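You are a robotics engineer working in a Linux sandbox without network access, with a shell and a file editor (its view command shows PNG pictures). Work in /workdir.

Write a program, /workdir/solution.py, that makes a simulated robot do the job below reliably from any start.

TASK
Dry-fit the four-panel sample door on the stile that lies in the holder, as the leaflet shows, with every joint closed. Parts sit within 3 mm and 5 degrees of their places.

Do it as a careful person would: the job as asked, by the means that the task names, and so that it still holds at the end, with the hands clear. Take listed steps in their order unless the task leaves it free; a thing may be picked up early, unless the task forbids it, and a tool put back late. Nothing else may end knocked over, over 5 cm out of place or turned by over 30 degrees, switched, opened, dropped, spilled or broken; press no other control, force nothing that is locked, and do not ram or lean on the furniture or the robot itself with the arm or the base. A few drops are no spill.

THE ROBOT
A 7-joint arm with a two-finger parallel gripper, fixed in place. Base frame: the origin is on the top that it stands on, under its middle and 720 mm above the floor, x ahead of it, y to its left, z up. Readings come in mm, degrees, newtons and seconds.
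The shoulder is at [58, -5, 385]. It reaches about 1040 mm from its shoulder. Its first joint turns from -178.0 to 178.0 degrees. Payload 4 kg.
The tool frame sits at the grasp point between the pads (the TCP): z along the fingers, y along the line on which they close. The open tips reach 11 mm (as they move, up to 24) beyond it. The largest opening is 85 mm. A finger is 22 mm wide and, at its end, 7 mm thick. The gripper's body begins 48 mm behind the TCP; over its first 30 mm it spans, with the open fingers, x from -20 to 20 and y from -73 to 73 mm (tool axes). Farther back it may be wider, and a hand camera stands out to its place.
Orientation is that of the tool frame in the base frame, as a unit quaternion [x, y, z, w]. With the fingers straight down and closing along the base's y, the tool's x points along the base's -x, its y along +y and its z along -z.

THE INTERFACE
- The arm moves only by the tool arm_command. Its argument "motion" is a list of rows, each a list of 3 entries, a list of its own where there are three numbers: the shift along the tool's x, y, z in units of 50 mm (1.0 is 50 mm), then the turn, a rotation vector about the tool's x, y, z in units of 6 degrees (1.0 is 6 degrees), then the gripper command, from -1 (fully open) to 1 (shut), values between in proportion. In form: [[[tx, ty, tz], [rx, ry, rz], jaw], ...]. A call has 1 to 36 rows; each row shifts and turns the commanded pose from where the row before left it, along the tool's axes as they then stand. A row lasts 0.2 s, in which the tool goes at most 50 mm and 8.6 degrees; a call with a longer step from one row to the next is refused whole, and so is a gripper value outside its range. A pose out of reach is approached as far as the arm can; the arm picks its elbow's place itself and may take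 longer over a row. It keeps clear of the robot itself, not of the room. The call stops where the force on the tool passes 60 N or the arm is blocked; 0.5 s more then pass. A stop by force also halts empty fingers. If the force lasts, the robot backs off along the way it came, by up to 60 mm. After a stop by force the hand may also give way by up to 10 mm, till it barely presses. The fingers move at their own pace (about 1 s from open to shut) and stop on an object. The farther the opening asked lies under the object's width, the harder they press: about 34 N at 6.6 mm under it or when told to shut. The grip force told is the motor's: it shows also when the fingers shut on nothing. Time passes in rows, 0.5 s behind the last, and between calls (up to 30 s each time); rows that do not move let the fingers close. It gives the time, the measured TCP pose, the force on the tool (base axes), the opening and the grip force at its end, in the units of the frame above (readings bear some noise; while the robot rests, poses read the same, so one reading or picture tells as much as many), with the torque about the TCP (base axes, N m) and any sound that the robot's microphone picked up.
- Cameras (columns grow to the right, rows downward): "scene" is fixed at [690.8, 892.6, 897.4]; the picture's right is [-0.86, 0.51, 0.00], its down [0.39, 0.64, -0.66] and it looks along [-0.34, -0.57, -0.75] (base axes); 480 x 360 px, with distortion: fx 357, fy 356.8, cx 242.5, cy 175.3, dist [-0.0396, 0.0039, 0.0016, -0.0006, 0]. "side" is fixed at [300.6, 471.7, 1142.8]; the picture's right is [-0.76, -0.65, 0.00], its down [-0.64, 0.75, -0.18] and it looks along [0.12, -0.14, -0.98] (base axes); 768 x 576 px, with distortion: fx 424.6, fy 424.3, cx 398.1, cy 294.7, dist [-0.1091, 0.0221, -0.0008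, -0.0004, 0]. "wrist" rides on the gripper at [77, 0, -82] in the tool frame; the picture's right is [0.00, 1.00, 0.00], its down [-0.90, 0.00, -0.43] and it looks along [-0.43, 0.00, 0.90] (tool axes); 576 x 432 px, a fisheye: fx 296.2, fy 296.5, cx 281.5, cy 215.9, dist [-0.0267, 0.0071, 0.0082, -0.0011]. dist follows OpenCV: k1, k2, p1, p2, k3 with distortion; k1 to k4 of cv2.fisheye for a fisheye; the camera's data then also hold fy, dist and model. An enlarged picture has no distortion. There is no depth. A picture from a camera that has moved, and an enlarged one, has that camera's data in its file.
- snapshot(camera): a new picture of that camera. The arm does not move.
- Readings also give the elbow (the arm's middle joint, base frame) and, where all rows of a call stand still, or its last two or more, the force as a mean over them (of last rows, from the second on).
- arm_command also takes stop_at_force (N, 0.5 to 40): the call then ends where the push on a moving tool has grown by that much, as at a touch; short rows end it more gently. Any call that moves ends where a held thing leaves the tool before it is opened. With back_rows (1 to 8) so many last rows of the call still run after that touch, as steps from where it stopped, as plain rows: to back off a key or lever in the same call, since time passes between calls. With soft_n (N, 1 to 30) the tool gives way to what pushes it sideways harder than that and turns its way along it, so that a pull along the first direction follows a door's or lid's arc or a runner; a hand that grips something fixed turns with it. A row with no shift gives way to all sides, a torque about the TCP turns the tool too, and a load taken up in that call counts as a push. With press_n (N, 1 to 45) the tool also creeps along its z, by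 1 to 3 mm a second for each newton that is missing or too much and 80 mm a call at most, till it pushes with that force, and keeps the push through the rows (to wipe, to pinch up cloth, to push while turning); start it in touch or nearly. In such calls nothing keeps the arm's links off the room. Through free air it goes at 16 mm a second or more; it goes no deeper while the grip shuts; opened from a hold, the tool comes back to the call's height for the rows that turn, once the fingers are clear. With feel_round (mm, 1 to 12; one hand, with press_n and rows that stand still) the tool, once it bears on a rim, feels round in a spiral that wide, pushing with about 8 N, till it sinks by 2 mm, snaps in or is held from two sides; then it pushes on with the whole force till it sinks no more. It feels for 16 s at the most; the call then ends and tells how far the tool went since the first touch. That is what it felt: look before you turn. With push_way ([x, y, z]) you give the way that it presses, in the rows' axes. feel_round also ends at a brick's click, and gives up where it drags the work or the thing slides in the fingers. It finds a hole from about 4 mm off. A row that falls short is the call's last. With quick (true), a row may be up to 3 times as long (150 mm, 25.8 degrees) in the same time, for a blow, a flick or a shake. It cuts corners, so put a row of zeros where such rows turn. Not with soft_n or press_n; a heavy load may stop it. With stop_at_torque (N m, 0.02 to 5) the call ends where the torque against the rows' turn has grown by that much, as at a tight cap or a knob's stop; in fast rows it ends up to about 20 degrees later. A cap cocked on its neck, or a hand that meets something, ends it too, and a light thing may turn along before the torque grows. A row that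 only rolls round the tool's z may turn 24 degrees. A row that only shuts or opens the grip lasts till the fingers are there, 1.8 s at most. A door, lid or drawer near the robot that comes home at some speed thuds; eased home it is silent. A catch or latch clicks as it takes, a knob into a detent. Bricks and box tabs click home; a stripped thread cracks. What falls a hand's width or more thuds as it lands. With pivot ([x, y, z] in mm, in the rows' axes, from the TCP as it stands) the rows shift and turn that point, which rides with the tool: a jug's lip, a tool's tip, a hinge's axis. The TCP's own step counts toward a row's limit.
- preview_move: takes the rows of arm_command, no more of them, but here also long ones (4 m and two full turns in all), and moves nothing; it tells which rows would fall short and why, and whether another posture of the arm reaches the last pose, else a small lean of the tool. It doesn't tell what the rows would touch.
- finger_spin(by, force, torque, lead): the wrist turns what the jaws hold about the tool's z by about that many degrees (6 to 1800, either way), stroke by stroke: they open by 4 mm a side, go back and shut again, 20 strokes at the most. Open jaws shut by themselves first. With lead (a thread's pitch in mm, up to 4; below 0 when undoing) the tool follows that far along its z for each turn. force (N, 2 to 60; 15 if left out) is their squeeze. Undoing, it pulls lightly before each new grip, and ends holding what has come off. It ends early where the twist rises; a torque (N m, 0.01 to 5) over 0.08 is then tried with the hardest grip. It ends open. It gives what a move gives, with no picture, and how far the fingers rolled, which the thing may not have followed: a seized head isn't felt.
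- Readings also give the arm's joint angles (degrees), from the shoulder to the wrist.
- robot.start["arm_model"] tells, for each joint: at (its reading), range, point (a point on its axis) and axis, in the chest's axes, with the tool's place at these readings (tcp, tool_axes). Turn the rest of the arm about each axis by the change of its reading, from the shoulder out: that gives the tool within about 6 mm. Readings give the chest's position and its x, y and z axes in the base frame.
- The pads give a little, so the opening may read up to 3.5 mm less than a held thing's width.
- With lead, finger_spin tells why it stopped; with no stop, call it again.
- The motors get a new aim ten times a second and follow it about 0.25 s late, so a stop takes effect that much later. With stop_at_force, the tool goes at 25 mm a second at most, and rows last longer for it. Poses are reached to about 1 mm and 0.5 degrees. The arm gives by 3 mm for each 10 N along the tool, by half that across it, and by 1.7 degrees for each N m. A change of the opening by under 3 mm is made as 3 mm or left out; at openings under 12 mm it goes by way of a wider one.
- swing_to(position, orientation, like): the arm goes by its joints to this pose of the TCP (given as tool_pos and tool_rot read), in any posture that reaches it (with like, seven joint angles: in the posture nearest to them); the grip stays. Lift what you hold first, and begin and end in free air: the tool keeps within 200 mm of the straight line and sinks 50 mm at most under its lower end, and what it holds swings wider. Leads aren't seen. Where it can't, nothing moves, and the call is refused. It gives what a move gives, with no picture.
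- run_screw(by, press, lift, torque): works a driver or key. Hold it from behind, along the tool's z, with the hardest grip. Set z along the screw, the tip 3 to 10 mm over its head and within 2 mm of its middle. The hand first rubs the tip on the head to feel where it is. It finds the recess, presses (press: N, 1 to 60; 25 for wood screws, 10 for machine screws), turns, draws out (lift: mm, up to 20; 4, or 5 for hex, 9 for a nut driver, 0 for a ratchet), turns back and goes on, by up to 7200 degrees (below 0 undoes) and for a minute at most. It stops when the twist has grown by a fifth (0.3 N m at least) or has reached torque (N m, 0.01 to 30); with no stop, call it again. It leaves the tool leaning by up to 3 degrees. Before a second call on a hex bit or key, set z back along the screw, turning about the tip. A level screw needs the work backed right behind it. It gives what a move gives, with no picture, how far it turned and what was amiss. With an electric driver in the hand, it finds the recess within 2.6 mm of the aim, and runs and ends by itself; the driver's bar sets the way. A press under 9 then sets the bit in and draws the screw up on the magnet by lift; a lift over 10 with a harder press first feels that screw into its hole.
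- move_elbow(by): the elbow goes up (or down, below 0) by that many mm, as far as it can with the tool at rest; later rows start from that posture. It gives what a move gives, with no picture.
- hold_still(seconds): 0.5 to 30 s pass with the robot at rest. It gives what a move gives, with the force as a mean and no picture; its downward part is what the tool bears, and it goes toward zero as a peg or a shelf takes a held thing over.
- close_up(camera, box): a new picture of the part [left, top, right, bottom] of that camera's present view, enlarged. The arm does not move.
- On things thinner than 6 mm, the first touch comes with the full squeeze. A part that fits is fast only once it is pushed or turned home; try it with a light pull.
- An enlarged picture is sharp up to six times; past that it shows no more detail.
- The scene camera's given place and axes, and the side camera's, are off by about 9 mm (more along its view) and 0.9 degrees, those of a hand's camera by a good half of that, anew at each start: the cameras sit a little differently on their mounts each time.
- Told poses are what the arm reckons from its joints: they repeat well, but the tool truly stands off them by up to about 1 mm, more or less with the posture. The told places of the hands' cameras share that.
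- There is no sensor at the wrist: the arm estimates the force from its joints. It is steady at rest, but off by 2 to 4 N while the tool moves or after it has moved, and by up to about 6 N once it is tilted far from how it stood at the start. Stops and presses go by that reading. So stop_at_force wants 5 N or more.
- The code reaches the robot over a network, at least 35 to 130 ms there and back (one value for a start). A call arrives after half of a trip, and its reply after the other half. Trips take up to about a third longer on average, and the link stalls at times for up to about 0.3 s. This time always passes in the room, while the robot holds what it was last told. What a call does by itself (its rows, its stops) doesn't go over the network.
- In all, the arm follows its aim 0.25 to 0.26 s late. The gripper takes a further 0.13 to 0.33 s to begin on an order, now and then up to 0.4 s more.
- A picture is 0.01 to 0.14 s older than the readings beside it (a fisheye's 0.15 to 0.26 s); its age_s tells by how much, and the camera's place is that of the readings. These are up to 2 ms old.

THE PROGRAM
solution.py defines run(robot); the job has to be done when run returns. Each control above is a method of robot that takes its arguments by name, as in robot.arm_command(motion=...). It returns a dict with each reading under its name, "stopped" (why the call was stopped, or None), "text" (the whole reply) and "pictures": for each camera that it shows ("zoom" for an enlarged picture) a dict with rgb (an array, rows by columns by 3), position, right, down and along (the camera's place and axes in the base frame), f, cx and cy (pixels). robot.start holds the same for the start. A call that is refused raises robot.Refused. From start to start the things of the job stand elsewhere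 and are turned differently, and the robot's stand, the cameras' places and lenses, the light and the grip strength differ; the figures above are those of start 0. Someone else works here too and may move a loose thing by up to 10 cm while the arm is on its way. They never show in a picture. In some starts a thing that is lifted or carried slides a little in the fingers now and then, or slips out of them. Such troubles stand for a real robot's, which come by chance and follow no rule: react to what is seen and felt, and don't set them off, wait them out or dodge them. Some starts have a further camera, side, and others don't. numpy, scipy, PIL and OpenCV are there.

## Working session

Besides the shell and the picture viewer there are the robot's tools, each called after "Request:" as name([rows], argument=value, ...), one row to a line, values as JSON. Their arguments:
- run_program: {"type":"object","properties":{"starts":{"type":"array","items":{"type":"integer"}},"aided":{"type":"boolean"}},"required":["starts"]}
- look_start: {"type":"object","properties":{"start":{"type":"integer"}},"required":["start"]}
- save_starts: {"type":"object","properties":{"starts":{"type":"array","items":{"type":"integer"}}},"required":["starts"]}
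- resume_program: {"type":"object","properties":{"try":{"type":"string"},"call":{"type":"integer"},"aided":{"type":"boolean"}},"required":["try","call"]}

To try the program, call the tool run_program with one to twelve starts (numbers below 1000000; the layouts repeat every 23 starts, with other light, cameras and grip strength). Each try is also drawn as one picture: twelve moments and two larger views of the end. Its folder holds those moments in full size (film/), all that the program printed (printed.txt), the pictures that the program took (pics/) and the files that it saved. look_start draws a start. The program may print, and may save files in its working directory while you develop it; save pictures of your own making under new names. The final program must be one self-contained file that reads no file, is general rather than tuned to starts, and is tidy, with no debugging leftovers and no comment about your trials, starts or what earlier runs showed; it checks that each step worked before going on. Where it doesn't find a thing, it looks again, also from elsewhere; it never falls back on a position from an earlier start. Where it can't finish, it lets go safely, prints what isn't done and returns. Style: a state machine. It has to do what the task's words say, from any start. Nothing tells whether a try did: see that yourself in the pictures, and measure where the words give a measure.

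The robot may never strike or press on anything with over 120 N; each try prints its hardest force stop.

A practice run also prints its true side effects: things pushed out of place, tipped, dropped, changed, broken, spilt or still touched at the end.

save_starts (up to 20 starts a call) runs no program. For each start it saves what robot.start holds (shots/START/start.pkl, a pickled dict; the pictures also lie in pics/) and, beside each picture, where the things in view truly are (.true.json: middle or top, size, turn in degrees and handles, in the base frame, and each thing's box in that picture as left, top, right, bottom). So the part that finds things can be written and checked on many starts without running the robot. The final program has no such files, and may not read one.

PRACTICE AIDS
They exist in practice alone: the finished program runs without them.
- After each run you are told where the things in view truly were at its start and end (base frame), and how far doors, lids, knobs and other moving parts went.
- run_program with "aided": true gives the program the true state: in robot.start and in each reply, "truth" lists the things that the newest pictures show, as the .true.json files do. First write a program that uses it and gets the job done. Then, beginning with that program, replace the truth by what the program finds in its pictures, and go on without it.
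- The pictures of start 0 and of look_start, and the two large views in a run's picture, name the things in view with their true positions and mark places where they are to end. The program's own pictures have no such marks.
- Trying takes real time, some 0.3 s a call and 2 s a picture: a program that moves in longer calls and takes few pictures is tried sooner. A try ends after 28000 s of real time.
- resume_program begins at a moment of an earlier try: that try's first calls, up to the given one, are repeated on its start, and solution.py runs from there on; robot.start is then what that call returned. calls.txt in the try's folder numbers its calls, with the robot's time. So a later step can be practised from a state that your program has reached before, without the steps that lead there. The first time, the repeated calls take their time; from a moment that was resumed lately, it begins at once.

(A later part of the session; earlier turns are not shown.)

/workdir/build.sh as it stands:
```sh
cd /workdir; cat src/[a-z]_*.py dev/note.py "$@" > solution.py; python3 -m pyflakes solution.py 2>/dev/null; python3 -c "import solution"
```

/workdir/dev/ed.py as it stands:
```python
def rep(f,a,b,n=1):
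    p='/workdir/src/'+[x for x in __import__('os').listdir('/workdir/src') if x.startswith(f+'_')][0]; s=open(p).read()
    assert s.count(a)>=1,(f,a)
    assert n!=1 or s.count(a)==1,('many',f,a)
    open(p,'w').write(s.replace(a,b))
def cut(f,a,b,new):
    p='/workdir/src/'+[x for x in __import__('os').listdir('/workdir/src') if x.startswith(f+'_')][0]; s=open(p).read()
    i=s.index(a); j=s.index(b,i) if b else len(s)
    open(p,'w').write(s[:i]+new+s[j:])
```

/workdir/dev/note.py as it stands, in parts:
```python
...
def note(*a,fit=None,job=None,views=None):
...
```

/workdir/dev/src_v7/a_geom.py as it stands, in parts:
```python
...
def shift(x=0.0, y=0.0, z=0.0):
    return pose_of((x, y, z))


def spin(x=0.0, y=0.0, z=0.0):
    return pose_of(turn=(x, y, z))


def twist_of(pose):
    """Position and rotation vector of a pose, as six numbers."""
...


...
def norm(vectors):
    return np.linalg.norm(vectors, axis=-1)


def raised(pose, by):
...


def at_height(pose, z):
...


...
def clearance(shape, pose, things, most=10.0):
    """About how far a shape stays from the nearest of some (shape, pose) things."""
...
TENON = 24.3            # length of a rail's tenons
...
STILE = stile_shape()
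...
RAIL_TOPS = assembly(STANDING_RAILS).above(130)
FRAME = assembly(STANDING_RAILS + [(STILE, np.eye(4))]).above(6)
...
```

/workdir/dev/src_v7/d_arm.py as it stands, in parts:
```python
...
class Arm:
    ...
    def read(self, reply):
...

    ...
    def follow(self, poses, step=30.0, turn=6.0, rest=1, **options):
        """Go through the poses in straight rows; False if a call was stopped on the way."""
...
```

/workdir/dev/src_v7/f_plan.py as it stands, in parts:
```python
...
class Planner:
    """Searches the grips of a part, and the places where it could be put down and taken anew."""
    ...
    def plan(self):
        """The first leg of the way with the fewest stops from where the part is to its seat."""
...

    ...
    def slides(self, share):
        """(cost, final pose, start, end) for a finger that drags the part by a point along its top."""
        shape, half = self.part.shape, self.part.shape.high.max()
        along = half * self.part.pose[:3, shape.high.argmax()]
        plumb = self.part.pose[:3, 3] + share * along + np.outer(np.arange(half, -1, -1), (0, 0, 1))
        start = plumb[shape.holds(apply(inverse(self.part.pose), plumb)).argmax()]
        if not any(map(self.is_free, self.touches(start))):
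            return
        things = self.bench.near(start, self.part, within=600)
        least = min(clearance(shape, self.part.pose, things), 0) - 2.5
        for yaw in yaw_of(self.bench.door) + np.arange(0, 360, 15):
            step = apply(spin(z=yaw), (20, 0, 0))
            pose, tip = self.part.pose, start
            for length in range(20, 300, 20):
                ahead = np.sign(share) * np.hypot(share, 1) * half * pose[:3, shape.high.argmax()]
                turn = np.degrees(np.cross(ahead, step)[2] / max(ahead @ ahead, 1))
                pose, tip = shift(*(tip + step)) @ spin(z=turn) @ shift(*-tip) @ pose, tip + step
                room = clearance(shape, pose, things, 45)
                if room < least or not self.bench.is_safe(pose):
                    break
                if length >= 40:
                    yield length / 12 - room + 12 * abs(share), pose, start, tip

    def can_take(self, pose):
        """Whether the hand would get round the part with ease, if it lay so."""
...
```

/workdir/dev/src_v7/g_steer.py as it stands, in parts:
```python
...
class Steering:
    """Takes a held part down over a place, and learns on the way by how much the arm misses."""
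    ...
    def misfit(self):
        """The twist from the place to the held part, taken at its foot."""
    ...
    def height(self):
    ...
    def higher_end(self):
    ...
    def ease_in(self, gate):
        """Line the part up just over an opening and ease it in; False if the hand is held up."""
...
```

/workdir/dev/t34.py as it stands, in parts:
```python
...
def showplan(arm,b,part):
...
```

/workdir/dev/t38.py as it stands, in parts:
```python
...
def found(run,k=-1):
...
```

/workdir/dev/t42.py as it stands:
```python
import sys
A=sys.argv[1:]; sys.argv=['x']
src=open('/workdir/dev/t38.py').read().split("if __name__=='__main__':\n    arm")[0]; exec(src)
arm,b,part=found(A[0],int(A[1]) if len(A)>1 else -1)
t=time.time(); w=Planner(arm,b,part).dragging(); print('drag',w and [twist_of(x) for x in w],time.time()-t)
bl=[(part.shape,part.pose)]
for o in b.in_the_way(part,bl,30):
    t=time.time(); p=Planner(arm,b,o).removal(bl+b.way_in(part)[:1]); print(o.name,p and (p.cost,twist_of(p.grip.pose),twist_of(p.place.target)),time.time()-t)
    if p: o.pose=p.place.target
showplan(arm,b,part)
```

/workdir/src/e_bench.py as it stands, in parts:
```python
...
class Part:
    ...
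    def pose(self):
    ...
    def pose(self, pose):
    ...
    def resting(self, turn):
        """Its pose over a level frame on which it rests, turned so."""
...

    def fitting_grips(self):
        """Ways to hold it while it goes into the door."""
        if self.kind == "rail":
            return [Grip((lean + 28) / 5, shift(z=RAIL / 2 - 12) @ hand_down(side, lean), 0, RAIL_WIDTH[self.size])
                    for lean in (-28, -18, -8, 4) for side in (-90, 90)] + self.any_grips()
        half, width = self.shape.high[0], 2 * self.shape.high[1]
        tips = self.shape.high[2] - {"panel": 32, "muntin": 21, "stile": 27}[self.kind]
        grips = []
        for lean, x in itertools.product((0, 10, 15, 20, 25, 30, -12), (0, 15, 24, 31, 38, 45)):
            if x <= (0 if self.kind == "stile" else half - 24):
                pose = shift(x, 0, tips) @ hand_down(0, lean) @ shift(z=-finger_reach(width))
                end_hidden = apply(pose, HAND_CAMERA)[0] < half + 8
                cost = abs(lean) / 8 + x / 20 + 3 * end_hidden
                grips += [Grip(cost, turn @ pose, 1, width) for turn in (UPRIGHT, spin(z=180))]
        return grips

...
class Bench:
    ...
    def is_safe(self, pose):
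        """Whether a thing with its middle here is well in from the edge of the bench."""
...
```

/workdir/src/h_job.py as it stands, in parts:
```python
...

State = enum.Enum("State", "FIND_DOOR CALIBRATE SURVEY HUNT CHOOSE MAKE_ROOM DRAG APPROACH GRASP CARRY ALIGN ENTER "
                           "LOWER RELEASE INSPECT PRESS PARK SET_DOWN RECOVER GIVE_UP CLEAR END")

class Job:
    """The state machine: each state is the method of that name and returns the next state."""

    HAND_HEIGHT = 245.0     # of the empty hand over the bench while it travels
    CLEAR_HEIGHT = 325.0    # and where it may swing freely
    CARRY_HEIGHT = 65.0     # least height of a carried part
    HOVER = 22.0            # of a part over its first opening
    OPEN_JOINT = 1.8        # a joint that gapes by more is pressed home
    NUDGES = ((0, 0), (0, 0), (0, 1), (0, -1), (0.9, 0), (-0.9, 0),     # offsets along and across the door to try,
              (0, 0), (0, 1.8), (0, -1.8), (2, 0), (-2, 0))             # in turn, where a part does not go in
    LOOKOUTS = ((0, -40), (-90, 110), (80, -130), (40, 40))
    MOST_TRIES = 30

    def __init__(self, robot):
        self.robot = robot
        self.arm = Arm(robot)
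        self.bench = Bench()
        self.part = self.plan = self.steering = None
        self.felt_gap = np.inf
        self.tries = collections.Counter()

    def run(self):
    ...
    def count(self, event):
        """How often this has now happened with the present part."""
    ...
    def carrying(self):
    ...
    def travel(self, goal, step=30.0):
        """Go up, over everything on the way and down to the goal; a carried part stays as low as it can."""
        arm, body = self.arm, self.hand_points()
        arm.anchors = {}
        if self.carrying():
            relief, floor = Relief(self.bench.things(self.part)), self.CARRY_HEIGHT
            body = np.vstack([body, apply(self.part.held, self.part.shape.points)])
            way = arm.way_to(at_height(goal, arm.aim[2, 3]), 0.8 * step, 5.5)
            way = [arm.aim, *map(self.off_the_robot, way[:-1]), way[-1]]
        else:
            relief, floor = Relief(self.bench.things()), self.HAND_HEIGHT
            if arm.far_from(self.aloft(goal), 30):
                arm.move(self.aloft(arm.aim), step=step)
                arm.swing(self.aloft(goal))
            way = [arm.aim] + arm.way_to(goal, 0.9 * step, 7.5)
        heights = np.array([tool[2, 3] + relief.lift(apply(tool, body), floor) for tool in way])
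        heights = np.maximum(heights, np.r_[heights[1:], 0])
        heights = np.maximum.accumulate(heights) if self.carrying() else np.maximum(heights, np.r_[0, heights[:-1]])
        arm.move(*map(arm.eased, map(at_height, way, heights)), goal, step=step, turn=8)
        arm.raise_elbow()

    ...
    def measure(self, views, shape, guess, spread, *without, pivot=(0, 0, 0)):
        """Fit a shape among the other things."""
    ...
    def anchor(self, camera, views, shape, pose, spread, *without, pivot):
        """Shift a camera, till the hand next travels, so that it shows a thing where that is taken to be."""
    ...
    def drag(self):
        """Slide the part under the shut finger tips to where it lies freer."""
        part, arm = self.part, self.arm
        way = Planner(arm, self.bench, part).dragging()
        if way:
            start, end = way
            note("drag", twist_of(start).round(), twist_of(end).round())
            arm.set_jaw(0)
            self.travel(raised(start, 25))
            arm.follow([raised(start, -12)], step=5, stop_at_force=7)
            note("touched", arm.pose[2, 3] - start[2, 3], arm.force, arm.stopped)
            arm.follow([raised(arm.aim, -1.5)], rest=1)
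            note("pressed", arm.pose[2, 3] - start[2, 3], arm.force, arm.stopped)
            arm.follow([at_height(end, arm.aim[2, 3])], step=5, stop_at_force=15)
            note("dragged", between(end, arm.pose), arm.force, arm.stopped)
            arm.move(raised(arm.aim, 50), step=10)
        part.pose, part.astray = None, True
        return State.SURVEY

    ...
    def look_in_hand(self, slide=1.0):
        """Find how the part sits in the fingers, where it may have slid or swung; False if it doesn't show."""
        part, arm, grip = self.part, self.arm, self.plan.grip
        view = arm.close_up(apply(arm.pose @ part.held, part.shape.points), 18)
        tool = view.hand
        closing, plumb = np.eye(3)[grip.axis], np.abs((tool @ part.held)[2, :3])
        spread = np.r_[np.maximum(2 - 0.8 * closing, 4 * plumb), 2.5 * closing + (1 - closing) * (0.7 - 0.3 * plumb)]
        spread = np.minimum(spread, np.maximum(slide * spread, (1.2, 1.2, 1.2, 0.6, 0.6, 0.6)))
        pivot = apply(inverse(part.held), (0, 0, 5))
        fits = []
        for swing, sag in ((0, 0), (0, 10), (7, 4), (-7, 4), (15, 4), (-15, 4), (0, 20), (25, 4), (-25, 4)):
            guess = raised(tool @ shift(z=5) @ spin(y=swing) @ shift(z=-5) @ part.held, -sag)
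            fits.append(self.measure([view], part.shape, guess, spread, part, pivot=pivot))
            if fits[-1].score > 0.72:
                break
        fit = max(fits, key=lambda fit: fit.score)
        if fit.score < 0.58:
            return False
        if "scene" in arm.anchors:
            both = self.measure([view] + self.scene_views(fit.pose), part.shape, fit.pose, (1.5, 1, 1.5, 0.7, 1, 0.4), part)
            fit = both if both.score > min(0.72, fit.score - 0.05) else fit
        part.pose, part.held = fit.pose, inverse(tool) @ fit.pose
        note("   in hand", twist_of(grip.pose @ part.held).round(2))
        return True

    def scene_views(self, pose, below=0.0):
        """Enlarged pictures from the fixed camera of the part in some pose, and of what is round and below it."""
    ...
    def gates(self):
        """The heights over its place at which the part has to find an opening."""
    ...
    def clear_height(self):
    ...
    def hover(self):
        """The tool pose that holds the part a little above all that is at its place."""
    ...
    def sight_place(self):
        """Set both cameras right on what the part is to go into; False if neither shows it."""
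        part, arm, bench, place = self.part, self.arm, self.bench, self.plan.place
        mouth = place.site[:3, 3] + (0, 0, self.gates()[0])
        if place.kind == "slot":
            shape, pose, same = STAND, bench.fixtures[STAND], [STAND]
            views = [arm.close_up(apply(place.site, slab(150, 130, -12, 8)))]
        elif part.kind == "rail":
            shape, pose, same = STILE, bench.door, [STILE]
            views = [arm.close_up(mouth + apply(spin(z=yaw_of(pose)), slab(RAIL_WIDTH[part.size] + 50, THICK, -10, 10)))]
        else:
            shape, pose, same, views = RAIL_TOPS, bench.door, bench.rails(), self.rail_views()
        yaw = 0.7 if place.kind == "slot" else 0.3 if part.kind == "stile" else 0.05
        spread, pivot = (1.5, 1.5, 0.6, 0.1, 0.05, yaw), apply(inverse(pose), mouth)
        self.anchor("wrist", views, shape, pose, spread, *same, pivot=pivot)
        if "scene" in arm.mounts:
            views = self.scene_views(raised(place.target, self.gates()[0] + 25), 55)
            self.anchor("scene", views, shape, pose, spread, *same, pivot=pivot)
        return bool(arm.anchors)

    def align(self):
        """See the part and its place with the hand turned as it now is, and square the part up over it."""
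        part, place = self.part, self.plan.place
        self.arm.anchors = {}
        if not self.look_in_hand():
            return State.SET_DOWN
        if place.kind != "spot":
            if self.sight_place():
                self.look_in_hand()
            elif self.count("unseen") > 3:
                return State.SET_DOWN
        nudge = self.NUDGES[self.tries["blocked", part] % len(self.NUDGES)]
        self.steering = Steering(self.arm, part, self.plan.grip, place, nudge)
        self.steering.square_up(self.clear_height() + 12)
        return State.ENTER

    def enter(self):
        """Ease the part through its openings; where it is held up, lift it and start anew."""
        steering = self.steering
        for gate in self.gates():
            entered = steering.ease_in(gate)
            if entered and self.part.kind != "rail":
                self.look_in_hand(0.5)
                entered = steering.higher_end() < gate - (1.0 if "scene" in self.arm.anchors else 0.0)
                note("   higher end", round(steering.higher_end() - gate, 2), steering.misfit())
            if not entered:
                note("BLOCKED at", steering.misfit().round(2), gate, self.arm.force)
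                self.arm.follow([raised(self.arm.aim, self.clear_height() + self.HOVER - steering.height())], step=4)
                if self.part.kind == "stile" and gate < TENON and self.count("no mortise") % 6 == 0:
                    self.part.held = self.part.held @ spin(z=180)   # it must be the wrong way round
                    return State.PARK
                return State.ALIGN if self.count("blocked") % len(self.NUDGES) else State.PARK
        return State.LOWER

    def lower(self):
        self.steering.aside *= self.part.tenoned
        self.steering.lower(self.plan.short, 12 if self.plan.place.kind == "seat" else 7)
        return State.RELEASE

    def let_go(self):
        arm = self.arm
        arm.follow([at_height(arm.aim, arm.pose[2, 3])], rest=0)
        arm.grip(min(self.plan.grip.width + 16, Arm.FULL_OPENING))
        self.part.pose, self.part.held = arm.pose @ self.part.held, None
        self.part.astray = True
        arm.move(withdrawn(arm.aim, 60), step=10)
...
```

View /workdir/runs/034_start29/film.png

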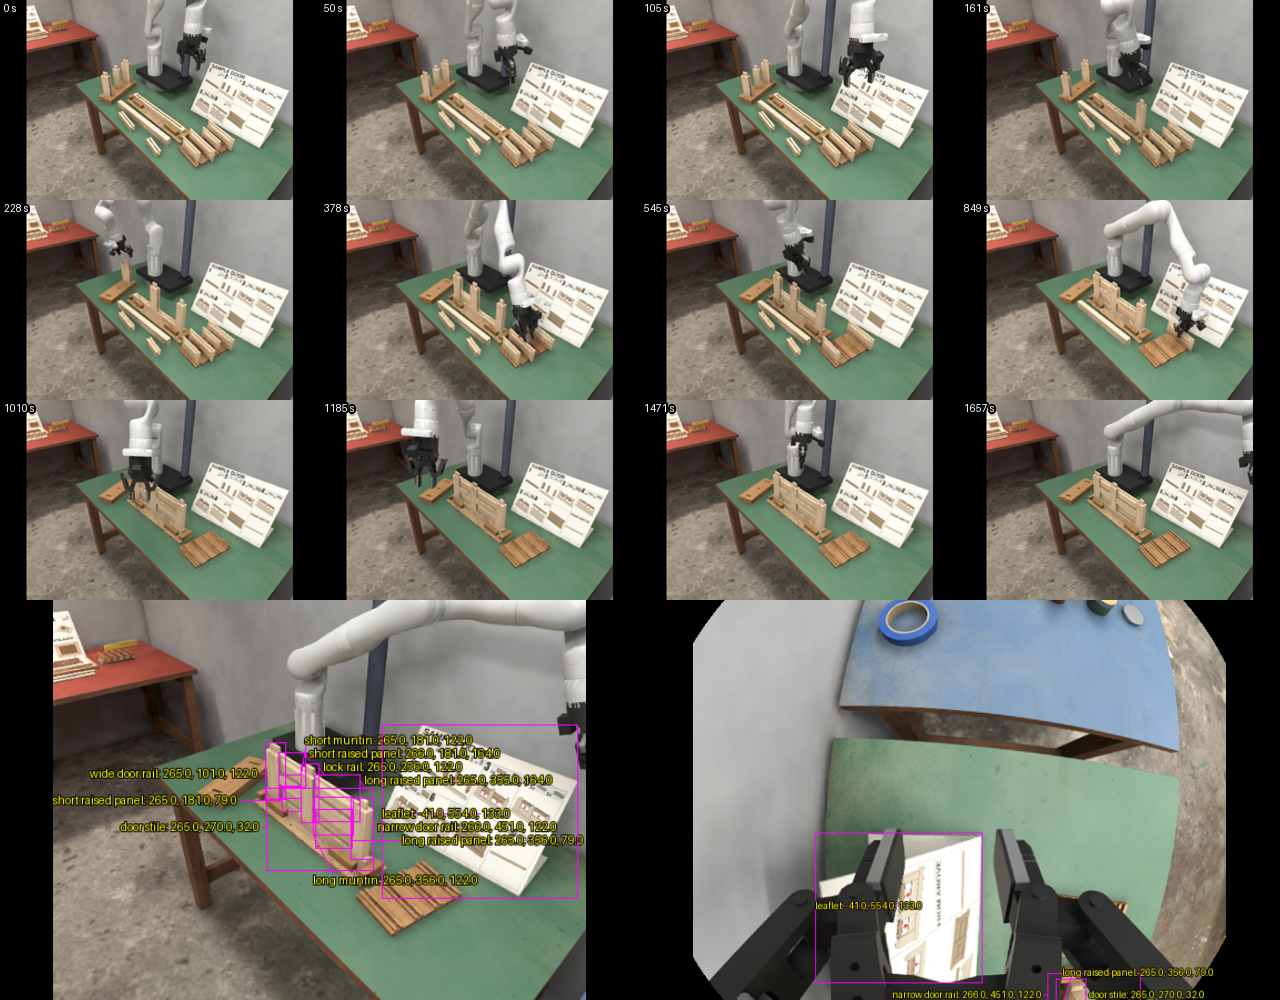

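```bash
cd /workdir; cat > /tmp/e1.py <<'E'
exec(open('/workdir/dev/ed.py').read())
cut('h','    NUDGES =','    LOOKOUTS','''    NUDGES = ((0, 0), (0.8, 0), (0, 0), (1.6, 0), (0.3, 1), (0.3, -1),      # offsets along and across the door to
              (-0.9, 0), (0, 1.8), (0, -1.8), (-2, 0), (2.5, 0))            # try in turn where a part does not go in
''')
rep('h','''        self.felt_gap = np.inf
        self.tries''','''        self.felt_gap = np.inf
        self.free_end = 1       # the end of the part that went down when its other end last caught
        self.tries''')
rep('h','''        heights = np.maximum(heights, np.r_[heights[1:], 0])
''','''        for _ in range(3 if self.carrying() and self.part.kind == "stile" else 1):
            heights = np.maximum(heights, np.r_[heights[1:], 0])
''')
rep('h','''            both = self.measure([view] + self.scene_views(fit.pose), part.shape, fit.pose, (1.5, 1, 1.5, 0.7, 1, 0.4), part)
            fit = both if both.score > min(0.72, fit.score - 0.05) else fit
''','''            views, fits = [view] + self.scene_views(fit.pose), []
            for along in (0, 6, -6, 12, -12, 19, -19):
                fits.append(self.measure(views, part.shape, fit.pose @ shift(along), (1.5, 1, 1.5, 0.7, 1, 0.4), part))
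                if fits[-1].support[0] > 0.55:
                    break
            both = max(fits, key=lambda fit: fit.score + fit.support[0])
            fit = both if both.score > min(0.72, fit.score - 0.05) else fit
''')
rep('h','''            self.anchor("scene", views, shape, pose, spread, *same, pivot=pivot)
''','''            if shape is RAIL_TOPS:
                shape, same, spread = FRAME, same + [STILE], (1.5, 1.5, 0.6, 0.4, 0.05, yaw)
            self.anchor("scene", views, shape, pose, spread, *same, pivot=pivot)
''')
rep('h','''        nudge = self.NUDGES[self.tries["blocked", part] % len(self.NUDGES)]
        self.steering = Steering(self.arm, part, self.plan.grip, place, nudge)
''','''        along, across = self.NUDGES[self.tries["blocked", part] % len(self.NUDGES)]
        along *= self.free_end
        if part.kind == "panel":    # only the end under the hand lets itself be guided in
            along += 0.35 * place.site[:3, 0] @ self.hover()[:3, 0]
        self.steering = Steering(self.arm, part, self.plan.grip, place, (along, across))
''')
cut('h','    def enter(self):','    def lower(self):','''    def enter(self):
        """Ease the part through its openings."""
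        steering = self.steering
        for gate in self.gates():
            entered = steering.ease_in(gate)
            if entered and self.part.kind != "rail":
                self.look_in_hand(0.5)
                entered = steering.higher_end() < gate - (1.0 if "scene" in self.arm.anchors else 0.0)
                note("   higher end", round(steering.higher_end() - gate, 2), steering.misfit())
            if not entered:
                note("BLOCKED at", steering.misfit().round(2), gate, self.arm.force)
                self.tries["no mortise", self.part] += gate < TENON
                return State.BACK_OFF
        return State.LOWER

    def back_off(self):
        """The part is held up: lift it and try a little to one side, or in the end take it anew."""
        part, steering = self.part, self.steering
        turn = self.count("blocked") % len(self.NUDGES)
        if turn == 1:
            self.free_end = np.copysign(1, steering.misfit()[4])
        self.arm.follow([raised(self.arm.aim, self.clear_height() + self.HOVER - steering.height())], step=4)
        if turn:
            return State.ALIGN
        if self.tries.pop(("no mortise", part)) > 5 and part.kind == "stile":
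            part.held = part.held @ spin(z=180)     # its groove takes the tenons but no mortise does: it is reversed
        return State.PARK

''')
rep('h','''CARRY ALIGN ENTER "
                           "LOWER RELEASE''','''CARRY ALIGN ENTER "
                           "BACK_OFF LOWER RELEASE''')
rep('h','''            arm.follow([raised(arm.aim, -1.5)], rest=1)
            note("pressed", arm.pose[2, 3] - start[2, 3], arm.force, arm.stopped)
            arm.follow([at_height(end, arm.aim[2, 3])], step=5, stop_at_force=15)
''','''            press = dict(press_n=9, push_way=(-arm.aim[2, :3]).tolist())
            arm.follow([], rest=5, **press)
            note("pressed", arm.pose[2, 3] - start[2, 3], arm.force, arm.stopped)
            arm.follow([at_height(end, arm.aim[2, 3])], step=5, stop_at_force=15, **press)
''')
rep('f','''                room = clearance(shape, pose, things, 45)
                if room < least or not self.bench.is_safe(pose):
                    break
                if length >= 40:
                    yield length / 12 - room + 12 * abs(share), pose, start, tip
''','''                if clearance(shape, pose, things) < least or not self.bench.is_safe(pose):
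                    break
                if length >= 40:
                    final = self.part.settled(pose)
                    far = max(norm(final[:2, 3]) - 650, 0)
                    yield length / 12 + far / 5 + 12 * abs(share) - clearance(shape, final, things, 45), final, start, tip
''')
rep('e','''    def fitting_grips(self):''','''    def settled(self, pose):
        """The nearest pose in which it lies flat on the bench."""
        up = pose[:3, np.abs(pose[2, :3]).argmax()]
        lean = np.degrees(np.cross(up * np.sign(up[2]), (0, 0, 1)))
        return shift(*pose[:2, 3]) @ self.resting(spin(*lean) @ shift(*-pose[:3, 3]) @ pose)

    def fitting_grips(self):''')
E
python3 /tmp/e1.py; sh build.sh; python3 dev/t42.py 034_start24 2 2>&1 | cut -c1-200
```

```text
drag [array([ 382.95,  716.09,   48.63, -113.98, -114.09,  -24.23]), array([ 421.58,  726.48,   48.63, -113.98, -114.09,  -24.23])] 0.9955110549926758
none 0.4094369411468506
```

```bash
cd /workdir; cat > dev/t49.py <<'E'
import sys
A=sys.argv[1:]; sys.argv=['x']
src=open('/workdir/dev/t38.py').read().split("if __name__=='__main__':\n    arm")[0]; exec(src)
arm,b,part=found(A[0],int(A[1]) if len(A)>1 else -1)
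pl=Planner(arm,b,part)
S=sorted((s for share in (0,.4,-.4,.75,-.75) for s in pl.slides(share)),key=lambda s:s[0])
print(len(S))
for c,p,s,e in S[:14]: print(round(c,1),twist_of(p),s,e,pl.can_take(p))
part.pose=part.settled(part.pose)
for d in (0,30,60,100):
    part.pose=shift(d*0.8,-d*.6)@part.settled(found(A[0],int(A[1]))[2].pose); print(twist_of(part.pose),b.is_safe(part.pose),Planner(arm,b,part).can_take(part.pose)); showplan(arm,b,part)
E
python3 dev/t49.py 034_start24 2 2>&1 | cut -c1-200
```

```text
249
15.0 [412.89 777.85   8.22  78.46 -51.64 -51.96] [382.94 725.86  22.23] [412.89 777.85  22.23] True
15.4 [421.57 736.24   8.22  78.46 -51.64 -51.96] [382.94 725.86  22.23] [421.57 736.24  22.23] True
16.5 [417.56 745.89   8.22  78.46 -51.64 -51.96] [382.94 725.86  22.23] [417.56 745.89  22.23] True
17.0 [408.73 822.47   8.22  78.46 -51.64 -51.96] [382.94 725.86  22.23] [408.73 822.47  22.23] False
17.3 [312.83 847.03   8.22  78.46 -51.64 -51.96] [382.94 725.86  22.23] [312.83 847.03  22.23] False
18.8 [403.58 803.15   8.22  78.46 -51.64 -51.96] [382.94 725.86  22.23] [403.58 803.15  22.23] False
19.9 [411.2  754.17   8.22  78.46 -51.64 -51.96] [382.94 725.86  22.23] [411.2  754.17  22.23] True
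20.0 [421.59 715.54   8.22  78.46 -51.64 -51.96] [382.94 725.86  22.23] [421.59 715.54  22.23] True
21.5 [302.81 864.34   8.22  78.46 -51.64 -51.96] [382.94 725.86  22.23] [302.81 864.34  22.23] False
22.3 [346.58 861.05   8.22  78.46 -51.64 -51.96] [382.94 725.86  22.23] [346.58 861.05  22.23] False
22.4 [315.1  848.16   8.22  80.52 -46.8  -47.09] [373.94 746.8   22.33] [303.83 867.98  22.33] False
22.6 [413.89 841.8    8.22  78.46 -51.64 -51.96] [382.94 725.86  22.23] [413.89 841.8   22.23] False
22.8 [276.57 843.46   8.22  84.41 -35.7  -35.92] [373.94 746.8   22.33] [260.7  859.83  22.33] False
24.2 [262.5  857.68   8.22  84.48 -35.46 -35.68] [373.94 746.8   22.33] [246.54 873.96  22.33] False
[382.94 725.86   8.22  78.46 -51.64 -51.96] True False
none 1.363154411315918
[406.94 707.86   8.22  78.46 -51.64 -51.96] True False
none 1.3086535930633545
[430.94 689.86   8.22  78.46 -51.64 -51.96] False False
33.8 grip 2 [ 24. -13.   0. -85. -35.  35.] 70.5 open 85.0 aside 0 slot [358. 676.  68. -52. -78. -51.] tilts 45 44 t 1.9
16.0 grip 1 [-12.   0.  24. 174.  -0.  47.] 16.0 open 32.0 aside 0 seat [265. 180. 164.  -0.  -0. -90.] tilts 60 30 t 2.0
[462.94 665.86   8.22  78.46 -51.64 -51.96] False True
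30.8 grip 2 [ 38. -13.  -0.  49. -94. -94.] 70.5 open 85.0 aside 0 slot [358. 676.  68. -52. -78. -51.] tilts 55 34 t 1.5
16.0 grip 1 [-12.   0.  24. 174.  -0.  47.] 16.0 open 32.0 aside 0 seat [265. 180. 164.  -0.  -0. -90.] tilts 60 30 t 1.6
```

Request:
run_program(starts=[23,24,31,26,33,48,50,52])

```text
start 23: the program ran to its end; ended at 947 s after 515 calls; force stops 0; side effects: none; picture: runs/035_start23/film.png
truly, at the start (base frame, mm): door stile middle [368.0, 292.0, 20.0], turned 93.0 degrees; wide door rail middle [223.0, -103.0, 104.0], turned 92.0 degrees; lock rail middle [423.0, -96.0, 104.0], turned 92.0 degrees; narrow door rail middle [323.0, -99.0, 104.0], turned 92.0 degrees; short raised panel middle [395.0, 632.0, 47.0], turned 101.0 degrees; short raised panel middle [277.0, 609.0, 47.0], turned 101.0 degrees; short muntin middle [433.0, 411.0, 15.0], turned 85.0 degrees; long raised panel middle [336.0, 621.0, 47.0], turned 101.0 degrees; long raised panel middle [218.0, 597.0, 47.0], turned 101.0 degrees; long muntin middle [428.0, 190.0, 15.0], turned 95.0 degrees; door stile middle [265.0, 270.0, 32.0], turned 90.0 degrees; rail block middle [323.0, -99.0, 17.0], turned 92.0 degrees
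truly, at the end (base frame, mm): door stile middle [265.0, 270.0, 212.0], turned 90.0 degrees; wide door rail middle [265.0, 100.0, 122.0], turned 90.0 degrees; lock rail middle [265.0, 255.0, 122.0], turned 90.0 degrees; narrow door rail middle [265.0, 450.0, 122.0], turned 90.0 degrees; short raised panel middle [265.0, 180.0, 79.0], turned -90.0 degrees; short raised panel middle [265.0, 180.0, 164.0], turned -90.0 degrees; short muntin middle [265.0, 181.0, 122.0], turned 90.0 degrees; long raised panel middle [265.0, 356.0, 164.0], turned -90.0 degrees; long raised panel middle [265.0, 355.0, 79.0], turned 90.0 degrees; long muntin middle [265.0, 356.0, 122.0], turned 90.0 degrees; door stile middle [265.0, 270.0, 32.0], turned 90.0 degrees
The door is fitted, with every joint closed.

start 24: the program ran to its end; ended at 1337 s after 687 calls; force stops 0; side effects: none; picture: runs/035_start24/film.png
truly, at the start (base frame, mm): door stile middle [369.0, 289.0, 20.0], turned 91.0 degrees; wide door rail middle [181.0, -120.0, 104.0], turned 118.0 degrees; lock rail middle [357.0, -25.0, 104.0], turned 118.0 degrees; narrow door rail middle [269.0, -72.0, 104.0], turned 118.0 degrees; short raised panel middle [363.0, 677.0, 47.0], turned 113.0 degrees; short raised panel middle [253.0, 629.0, 47.0], turned 113.0 degrees; short muntin middle [423.0, 445.0, 15.0], turned 96.0 degrees; long raised panel middle [308.0, 653.0, 47.0], turned 113.0 degrees; long raised panel middle [198.0, 606.0, 47.0], turned 113.0 degrees; long muntin middle [431.0, 228.0, 15.0], turned 89.0 degrees; door stile middle [265.0, 270.0, 32.0], turned 90.0 degrees
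truly, at the end (base frame, mm): door stile middle [265.0, 270.0, 212.0], turned 90.0 degrees; wide door rail middle [265.0, 100.0, 122.0], turned 90.0 degrees; lock rail middle [265.0, 255.0, 122.0], turned 90.0 degrees; narrow door rail middle [265.0, 450.0, 122.0], turned 90.0 degrees; short raised panel middle [265.0, 180.0, 164.0], turned -90.0 degrees; short raised panel middle [265.0, 180.0, 79.0], turned -90.0 degrees; short muntin middle [265.0, 180.0, 122.0], turned 90.0 degrees; long raised panel middle [265.0, 355.0, 79.0], turned -90.0 degrees; long raised panel middle [265.0, 355.0, 164.0], turned -90.0 degrees; long muntin middle [265.0, 356.0, 122.0], turned 90.0 degrees; door stile middle [265.0, 270.0, 32.0], turned 90.0 degrees
CARRY: the arm stopped short: stopped in row 4: the held thing left the tool; the commanded pose is now the measured one
GRASP: the arm stopped short: stopped in row 9: the held thing left the tool; the commanded pose is now the measured one
DRAG: the arm stopped short: it could not follow
The door is fitted, with every joint closed.

start 31: the program ran to its end; ended at 913 s after 524 calls; force stops 0; side effects: none; picture: runs/035_start31/film.png
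truly, at the start (base frame, mm): door stile middle [357.0, 260.0, 20.0], turned 89.0 degrees; wide door rail middle [189.0, -48.0, 104.0], turned 91.0 degrees; lock rail middle [389.0, -45.0, 104.0], turned 91.0 degrees; narrow door rail middle [289.0, -46.0, 104.0], turned 91.0 degrees; short raised panel middle [346.0, 654.0, 47.0], turned 87.0 degrees; short raised panel middle [226.0, 661.0, 47.0], turned 87.0 degrees; short muntin middle [429.0, 420.0, 15.0], turned 74.0 degrees; long raised panel middle [286.0, 658.0, 47.0], turned 87.0 degrees; long raised panel middle [166.0, 665.0, 47.0], turned 87.0 degrees; long muntin middle [430.0, 237.0, 15.0], turned 93.0 degrees; door stile middle [265.0, 270.0, 32.0], turned 90.0 degrees
truly, at the end (base frame, mm): door stile middle [265.0, 271.0, 212.0], turned 90.0 degrees; wide door rail middle [266.0, 100.0, 122.0], turned 90.0 degrees; lock rail middle [265.0, 255.0, 122.0], turned 90.0 degrees; narrow door rail middle [265.0, 450.0, 122.0], turned 90.0 degrees; short raised panel middle [265.0, 180.0, 79.0], turned -90.0 degrees; short raised panel middle [265.0, 181.0, 164.0], turned -90.0 degrees; short muntin middle [265.0, 180.0, 122.0], turned 90.0 degrees; long raised panel middle [265.0, 355.0, 79.0], turned -90.0 degrees; long raised panel middle [265.0, 355.0, 164.0], turned 90.0 degrees; long muntin middle [265.0, 356.0, 122.0], turned 90.0 degrees; door stile middle [265.0, 270.0, 32.0], turned 90.0 degrees
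The door is fitted, with every joint closed.

start 26: the program ran to its end; ended at 947 s after 524 calls; force stops 0; side effects: none; picture: runs/035_start26/film.png
truly, at the start (base frame, mm): door stile middle [349.0, 273.0, 20.0], turned 91.0 degrees; wide door rail middle [186.0, -90.0, 104.0], turned 84.0 degrees; lock rail middle [385.0, -110.0, 104.0], turned 84.0 degrees; narrow door rail middle [285.0, -100.0, 104.0], turned 84.0 degrees; short raised panel middle [372.0, 652.0, 47.0], turned 104.0 degrees; short raised panel middle [255.0, 623.0, 47.0], turned 104.0 degrees; short muntin middle [413.0, 388.0, 15.0], turned 92.0 degrees; long raised panel middle [313.0, 638.0, 47.0], turned 104.0 degrees; long raised panel middle [197.0, 608.0, 47.0], turned 104.0 degrees; long muntin middle [422.0, 146.0, 15.0], turned 89.0 degrees; door stile middle [265.0, 270.0, 32.0], turned 90.0 degrees; panel stand middle [284.0, 630.0, 10.0], turned 104.0 degrees
truly, at the end (base frame, mm): door stile middle [264.0, 270.0, 212.0], turned 90.0 degrees; wide door rail middle [265.0, 100.0, 122.0], turned 90.0 degrees; lock rail middle [265.0, 255.0, 122.0], turned 90.0 degrees; narrow door rail middle [264.0, 450.0, 122.0], turned 90.0 degrees; short raised panel middle [265.0, 180.0, 79.0], turned -90.0 degrees; short raised panel middle [265.0, 180.0, 164.0], turned -90.0 degrees; short muntin middle [265.0, 180.0, 122.0], turned 90.0 degrees; long raised panel middle [265.0, 355.0, 79.0], turned -90.0 degrees; long raised panel middle [264.0, 355.0, 164.0], turned -90.0 degrees; long muntin middle [264.0, 355.0, 122.0], turned 90.0 degrees; door stile middle [265.0, 270.0, 32.0], turned 90.0 degrees
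The door is fitted, with every joint closed.

start 33: the program ran to its end; ended at 1496 s after 537 calls; force stops 0; side effects: pd rail top on the floor; picture: runs/035_start33/film.png
truly, at the start (base frame, mm): door stile middle [366.0, 314.0, 20.0], turned 88.0 degrees; wide door rail middle [205.0, -72.0, 104.0], turned 75.0 degrees; lock rail middle [398.0, -123.0, 104.0], turned 75.0 degrees; narrow door rail middle [302.0, -98.0, 104.0], turned 75.0 degrees; short raised panel middle [361.0, 657.0, 47.0], turned 86.0 degrees; short raised panel middle [242.0, 666.0, 47.0], turned 86.0 degrees; short muntin middle [431.0, 382.0, 15.0], turned 91.0 degrees; long raised panel middle [302.0, 661.0, 47.0], turned 86.0 degrees; long raised panel middle [182.0, 670.0, 47.0], turned 86.0 degrees; long muntin middle [428.0, 137.0, 15.0], turned 98.0 degrees; door stile middle [265.0, 270.0, 32.0], turned 90.0 degrees; leaflet middle [-61.0, 552.0, 133.0], turned 89.0 degrees; panel stand middle [272.0, 663.0, 10.0], turned 86.0 degrees
truly, at the end (base frame, mm): door stile middle [366.0, 314.0, 20.0], turned 88.0 degrees; wide door rail middle [265.0, 100.0, 122.0], turned 90.0 degrees; lock rail middle [265.0, 255.0, 122.0], turned 90.0 degrees; narrow door rail middle [888.0, 542.0, -707.0], turned 121.0 degrees; short raised panel middle [361.0, 657.0, 47.0], turned 86.0 degrees; short raised panel middle [242.0, 666.0, 47.0], turned 86.0 degrees; short muntin middle [432.0, 378.0, 15.0], turned 89.0 degrees; long raised panel middle [302.0, 661.0, 47.0], turned 86.0 degrees; long raised panel middle [182.0, 670.0, 47.0], turned 86.0 degrees; long muntin middle [428.0, 137.0, 15.0], turned 98.0 degrees; door stile middle [265.0,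 270.0, 32.0], turned 90.0 degrees
CARRY: the arm stopped short: stopped in row 5: the held thing left the tool; the commanded pose is now the measured one
CARRY: the arm stopped short: stopped in row 23: the held thing left the tool; the commanded pose is now the measured one
Not done, still to fit: narrow rail (step 2), short panel (step 3), long panel (step 3), short muntin (step 4), long muntin (step 4), short panel (step 5), long panel (step 5), top stile (step 6).

start 48: the program ran to its end; ended at 908 s after 514 calls; force stops 0; side effects: none; picture: runs/035_start48/film.png
truly, at the start (base frame, mm): door stile middle [365.0, -146.0, 20.0], turned 47.0 degrees; wide door rail middle [-55.0, -218.0, 104.0], turned 53.0 degrees; lock rail middle [105.0, -338.0, 104.0], turned 53.0 degrees; narrow door rail middle [25.0, -278.0, 104.0], turned 53.0 degrees; short raised panel middle [684.0, 148.0, 47.0], turned 61.0 degrees; short raised panel middle [579.0, 206.0, 47.0], turned 61.0 degrees; short muntin middle [537.0, -76.0, 15.0], turned 43.0 degrees; long raised panel middle [631.0, 177.0, 47.0], turned 61.0 degrees; long raised panel middle [526.0, 235.0, 47.0], turned 61.0 degrees; long muntin middle [341.0, -262.0, 15.0], turned 49.0 degrees; door stile middle [308.0, -67.0, 32.0], turned 45.0 degrees
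truly, at the end (base frame, mm): door stile middle [308.0, -67.0, 212.0], turned 45.0 degrees; wide door rail middle [188.0, -187.0, 122.0], turned 45.0 degrees; lock rail middle [298.0, -78.0, 122.0], turned 45.0 degrees; narrow door rail middle [436.0, 60.0, 122.0], turned 45.0 degrees; short raised panel middle [244.0, -131.0, 79.0], turned -135.0 degrees; short raised panel middle [244.0, -131.0, 164.0], turned 45.0 degrees; short muntin middle [244.0, -131.0, 122.0], turned 45.0 degrees; long raised panel middle [369.0, -7.0, 79.0], turned 45.0 degrees; long raised panel middle [368.0, -7.0, 164.0], turned 45.0 degrees; long muntin middle [369.0, -7.0, 122.0], turned -135.0 degrees; door stile middle [308.0, -67.0, 32.0], turned 45.0 degrees
The door is fitted, with every joint closed.

start 50: the program ran to its end; ended at 916 s after 512 calls; force stops 0; side effects: none; picture: runs/035_start50/film.png
truly, at the start (base frame, mm): door stile middle [367.0, 257.0, 20.0], turned 88.0 degrees; wide door rail middle [178.0, -50.0, 104.0], turned 68.0 degrees; lock rail middle [364.0, -125.0, 104.0], turned 68.0 degrees; narrow door rail middle [271.0, -88.0, 104.0], turned 68.0 degrees; short raised panel middle [355.0, 624.0, 47.0], turned 82.0 degrees; short raised panel middle [237.0, 641.0, 47.0], turned 82.0 degrees; short muntin middle [448.0, 425.0, 15.0], turned 88.0 degrees; long raised panel middle [296.0, 633.0, 47.0], turned 82.0 degrees; long raised panel middle [177.0, 650.0, 47.0], turned 82.0 degrees; long muntin middle [438.0, 151.0, 15.0], turned 87.0 degrees; door stile middle [265.0, 270.0, 32.0], turned 90.0 degrees
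truly, at the end (base frame, mm): door stile middle [266.0, 271.0, 212.0], turned 90.0 degrees; wide door rail middle [265.0, 101.0, 122.0], turned 90.0 degrees; lock rail middle [265.0, 256.0, 122.0], turned 90.0 degrees; narrow door rail middle [266.0, 451.0, 122.0], turned 90.0 degrees; short raised panel middle [265.0, 181.0, 79.0], turned -90.0 degrees; short raised panel middle [266.0, 181.0, 164.0], turned -90.0 degrees; short muntin middle [265.0, 181.0, 122.0], turned 90.0 degrees; long raised panel middle [266.0, 357.0, 164.0], turned 90.0 degrees; long raised panel middle [265.0, 357.0, 79.0], turned -90.0 degrees; long muntin middle [265.0, 356.0, 122.0], turned 90.0 degrees; door stile middle [265.0, 271.0, 32.0], turned 90.0 degrees
The door is fitted, with every joint closed.

start 52: the program ran to its end; ended at 1016 s after 532 calls; force stops 0; side effects: none; picture: runs/035_start52/film.png
truly, at the start (base frame, mm): door stile middle [365.0, 259.0, 20.0], turned 92.0 degrees; wide door rail middle [204.0, -123.0, 104.0], turned 111.0 degrees; lock rail middle [390.0, -50.0, 104.0], turned 111.0 degrees; narrow door rail middle [297.0, -87.0, 104.0], turned 111.0 degrees; short raised panel middle [332.0, 587.0, 47.0], turned 82.0 degrees; short raised panel middle [213.0, 604.0, 47.0], turned 82.0 degrees; short muntin middle [429.0, 444.0, 15.0], turned 80.0 degrees; long raised panel middle [272.0, 595.0, 47.0], turned 82.0 degrees; long raised panel middle [153.0, 613.0, 47.0], turned 82.0 degrees; long muntin middle [425.0, 206.0, 15.0], turned 84.0 degrees; door stile middle [265.0, 270.0, 32.0], turned 90.0 degrees
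truly, at the end (base frame, mm): door stile middle [266.0, 271.0, 212.0], turned 90.0 degrees; wide door rail middle [265.0, 100.0, 122.0], turned 90.0 degrees; lock rail middle [266.0, 256.0, 122.0], turned 90.0 degrees; narrow door rail middle [266.0, 451.0, 122.0], turned 90.0 degrees; short raised panel middle [265.0, 180.0, 79.0], turned -90.0 degrees; short raised panel middle [265.0, 180.0, 164.0], turned -90.0 degrees; short muntin middle [266.0, 181.0, 122.0], turned 90.0 degrees; long raised panel middle [266.0, 356.0, 79.0], turned -90.0 degrees; long raised panel middle [266.0, 356.0, 164.0], turned 90.0 degrees; long muntin middle [266.0, 356.0, 122.0], turned 90.0 degrees; door stile middle [265.0, 270.0, 32.0], turned 90.0 degrees
CARRY: the arm stopped short: stopped in row 5: the held thing left the tool; the commanded pose is now the measured one
The door is fitted, with every joint closed.
```

```bash
cd /workdir; sh dev/sum.sh 035 330; grep -n "== DRAG" -A7 runs/035_start24/log.txt | cut -c1-170; grep -E "^(== CARRY|plan|SHORT|found)" runs/035_start33/log.txt | tr -s ' ' | cut -c1-170 | head -14
```

```text
#### /workdir/runs/035_start23
   S g0 g0 g-0 seat@79(15/14) g0 seat@79(19/19) g1 g0 g0 g1 g1 g1 g1
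#### /workdir/runs/035_start24
   S g-1 g-0 g-0 seat@79(14/14) R S found(389,709,17) NOPLAN seat@79(30/29) g1 NOPLAN seat@79(15/14) g0 g1 R S found(433,228,14) g0 NOPLAN g1 NOPLAN S found(389,709,17) NOPLAN MAKE_ROOM DRAG S found(389,710,15) NOPLAN S found(389,710,14) NOPLAN MAKE_ROOM DRAG R S found(413,738,8) slot@68(45/44) seat@164(59/29) g1 g3 g2
#### /workdir/runs/035_start26
   S g-1 g-1 g-1 seat@79(14/15) g0 seat@79(30/30) g1 g0 g0 g1 g1 g2 g2
#### /workdir/runs/035_start31
   S g-1 g-1 g-1 seat@79(15/15) g0 seat@79(20/20) blk g0 g-0 g-0 g0 g1 g3 g4
#### /workdir/runs/035_start33
   S R S found(300,-96,103) R S S S g-0 S S g-0 S S S S S GIVE_UP
#### /workdir/runs/035_start48
   S g-2 g-1 g-1 seat@79(14/14) g0 seat@79(30/29) g1 g0 g-0 g0 g1 g3 g3
#### /workdir/runs/035_start50
   S g-1 g-1 g-1 seat@79(14/14) g0 seat@79(30/29) g1 g0 g0 g0 blk g0 g1 g1
#### /workdir/runs/035_start52
   S g-1 g-1 g-1 seat@79(15/14) g0 seat@79(30/29) g0 g0 R S found(424,222,15) g-0 g1 g0 g6 g5
507:== DRAG short panel (step 5) 901.3 [60.4, 38.8, -7.9, 81.5, 8.7, 35.1, -6.5]
508-drag [ 389.  700.   51. -114. -114.  -24.] [ 417.  728.   51. -114. -114.  -24.]
509-touched 0.35603299212413475 [ 1.8 -2.3 -1.7] stopped in row 9: the force on the tool changed by as much as was asked; the commanded pose now lies on the row's line, a
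510-pressed -0.7439670078758667 [ 1.76 -3.23  6.17] None
511-dragged [-20.58 -22.51  -7.15  -0.35   0.81  -0.  ] [ 0.5  0.5 -2.1] stopped in row 3: the force on the tool changed by as much as was asked; the commanded pose now l
512-== SURVEY short panel (step 5) 923.2 [52.6, 70.7, -20.5, 50.3, 9.6, 39.0, 27.6]
513-swing [ -33.93   -3.34    0.    119.63   24.3    79.74 -128.2 ] [-25.4, -3.3, 8.1, 119.7, 24.8, 80.1, -128.9] None [-0.41 -0.25 -0.41 -0.17  0.32  0.01]
514-swing [  94.6    -5.5     0.    121.54   23.64   80.75 -129.89] [90.8, -5.3, -3.1, 121.4, 23.6, 80.6, -129.2] None [ 0.2   0.07  0.14 -0.19  0.08  0.05]
--
545:== DRAG short panel (step 5) 1002.3 [55.4, 40.6, -16.9, 80.1, 18.9, 36.9, -13.9]
546-drag [ 389.  700.   48. -114. -114.  -24.] [ 417.  729.   48. -114. -114.  -24.]
547-touched 3.507664545220436 [0.8 0.4 1.5] stopped in row 8: the force on the tool changed by as much as was asked; the commanded pose now lies on the row's line, as far
548-pressed 3.307664545220433 [-0.39 -1.23  6.89] None
549-dragged [-2.59 -2.01  5.41  0.18  0.   -0.14] [-0.9 -4.4  9.7] None
550-SHORT [-6.9 -1.4 14.6  0.1 -0.1 -0.1] [ 1.9  1.4 -2.3] None
551-== RECOVER short panel (step 5) 1024.8 [52.4, 78.7, -28.4, 34.8, 18.4, 48.8, 26.8]
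552-== SURVEY short panel (step 5) 1032.9 [54.5, 61.9, -28.7, 22.1, 15.1, 76.7, 25.6]
plan 2.0 [ 0. 0. 58. -118. 118. 19.] 0 40.0 open 64.0 aside 0 short 0 seat [265. 450. 122. -0. 0. 90.] tilts 17.68941421443302 18.00825660130038
== CARRY narrow rail (step 2) 132.6 [-18.8, 27.1, 2.1, 121.5, 0.8, 49.6, 5.1]
SHORT [ 35.5 473.2 -8.2 3.3 0.4 12. ] [ 0.7 -2. 0.2] stopped in row 5: the held thing left the tool; the commanded pose is now the measured one
found [300.5 -96.5 103.4 142.4 110. -0.2] 0.8969599189486944 [0.76 0.96 0.97 0.95 0.7 0.92] #19
plan 2.0 [ 0. 0. 58. -118. 118. 19.] 0 40.0 open 64.0 aside 0 short 0 seat [265. 450. 122. -0. 0. 90.] tilts 17.995650376237137 18.00825660130038
== CARRY narrow rail (step 2) 244.6 [-19.0, 27.0, 1.1, 121.8, 1.8, 49.0, 3.9]
SHORT [ 4.8 32.3 5.4 -1. -0. 1. ] [ 0.3 -4.4 2. ] stopped in row 23: the held thing left the tool; the commanded pose is now the measured one
plan 0.0 [ 0. 0. 58. -112. 112. 28.] 0 50.0 open 74.0 aside 0 short 0 seat [264. 255. 122. -0. 0. 90.] tilts 28.38465621538354 28.008255744591665
== CARRY lock rail (step 2) 545.4 [-17.2, 42.4, 1.7, 93.4, 1.0, 72.2, 3.5]
plan 0.0 [ 0. 0. 58. -112. 112. 28.] 0 60.0 open 84.0 aside 0 short 0 seat [264. 100. 122. -0. 0. 90.] tilts 27.933446918274115 28.008255744591665
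== CARRY wide rail (step 2) 799.0 [-19.9, 26.5, 1.0, 131.4, 3.3, 50.5, 3.4]
```

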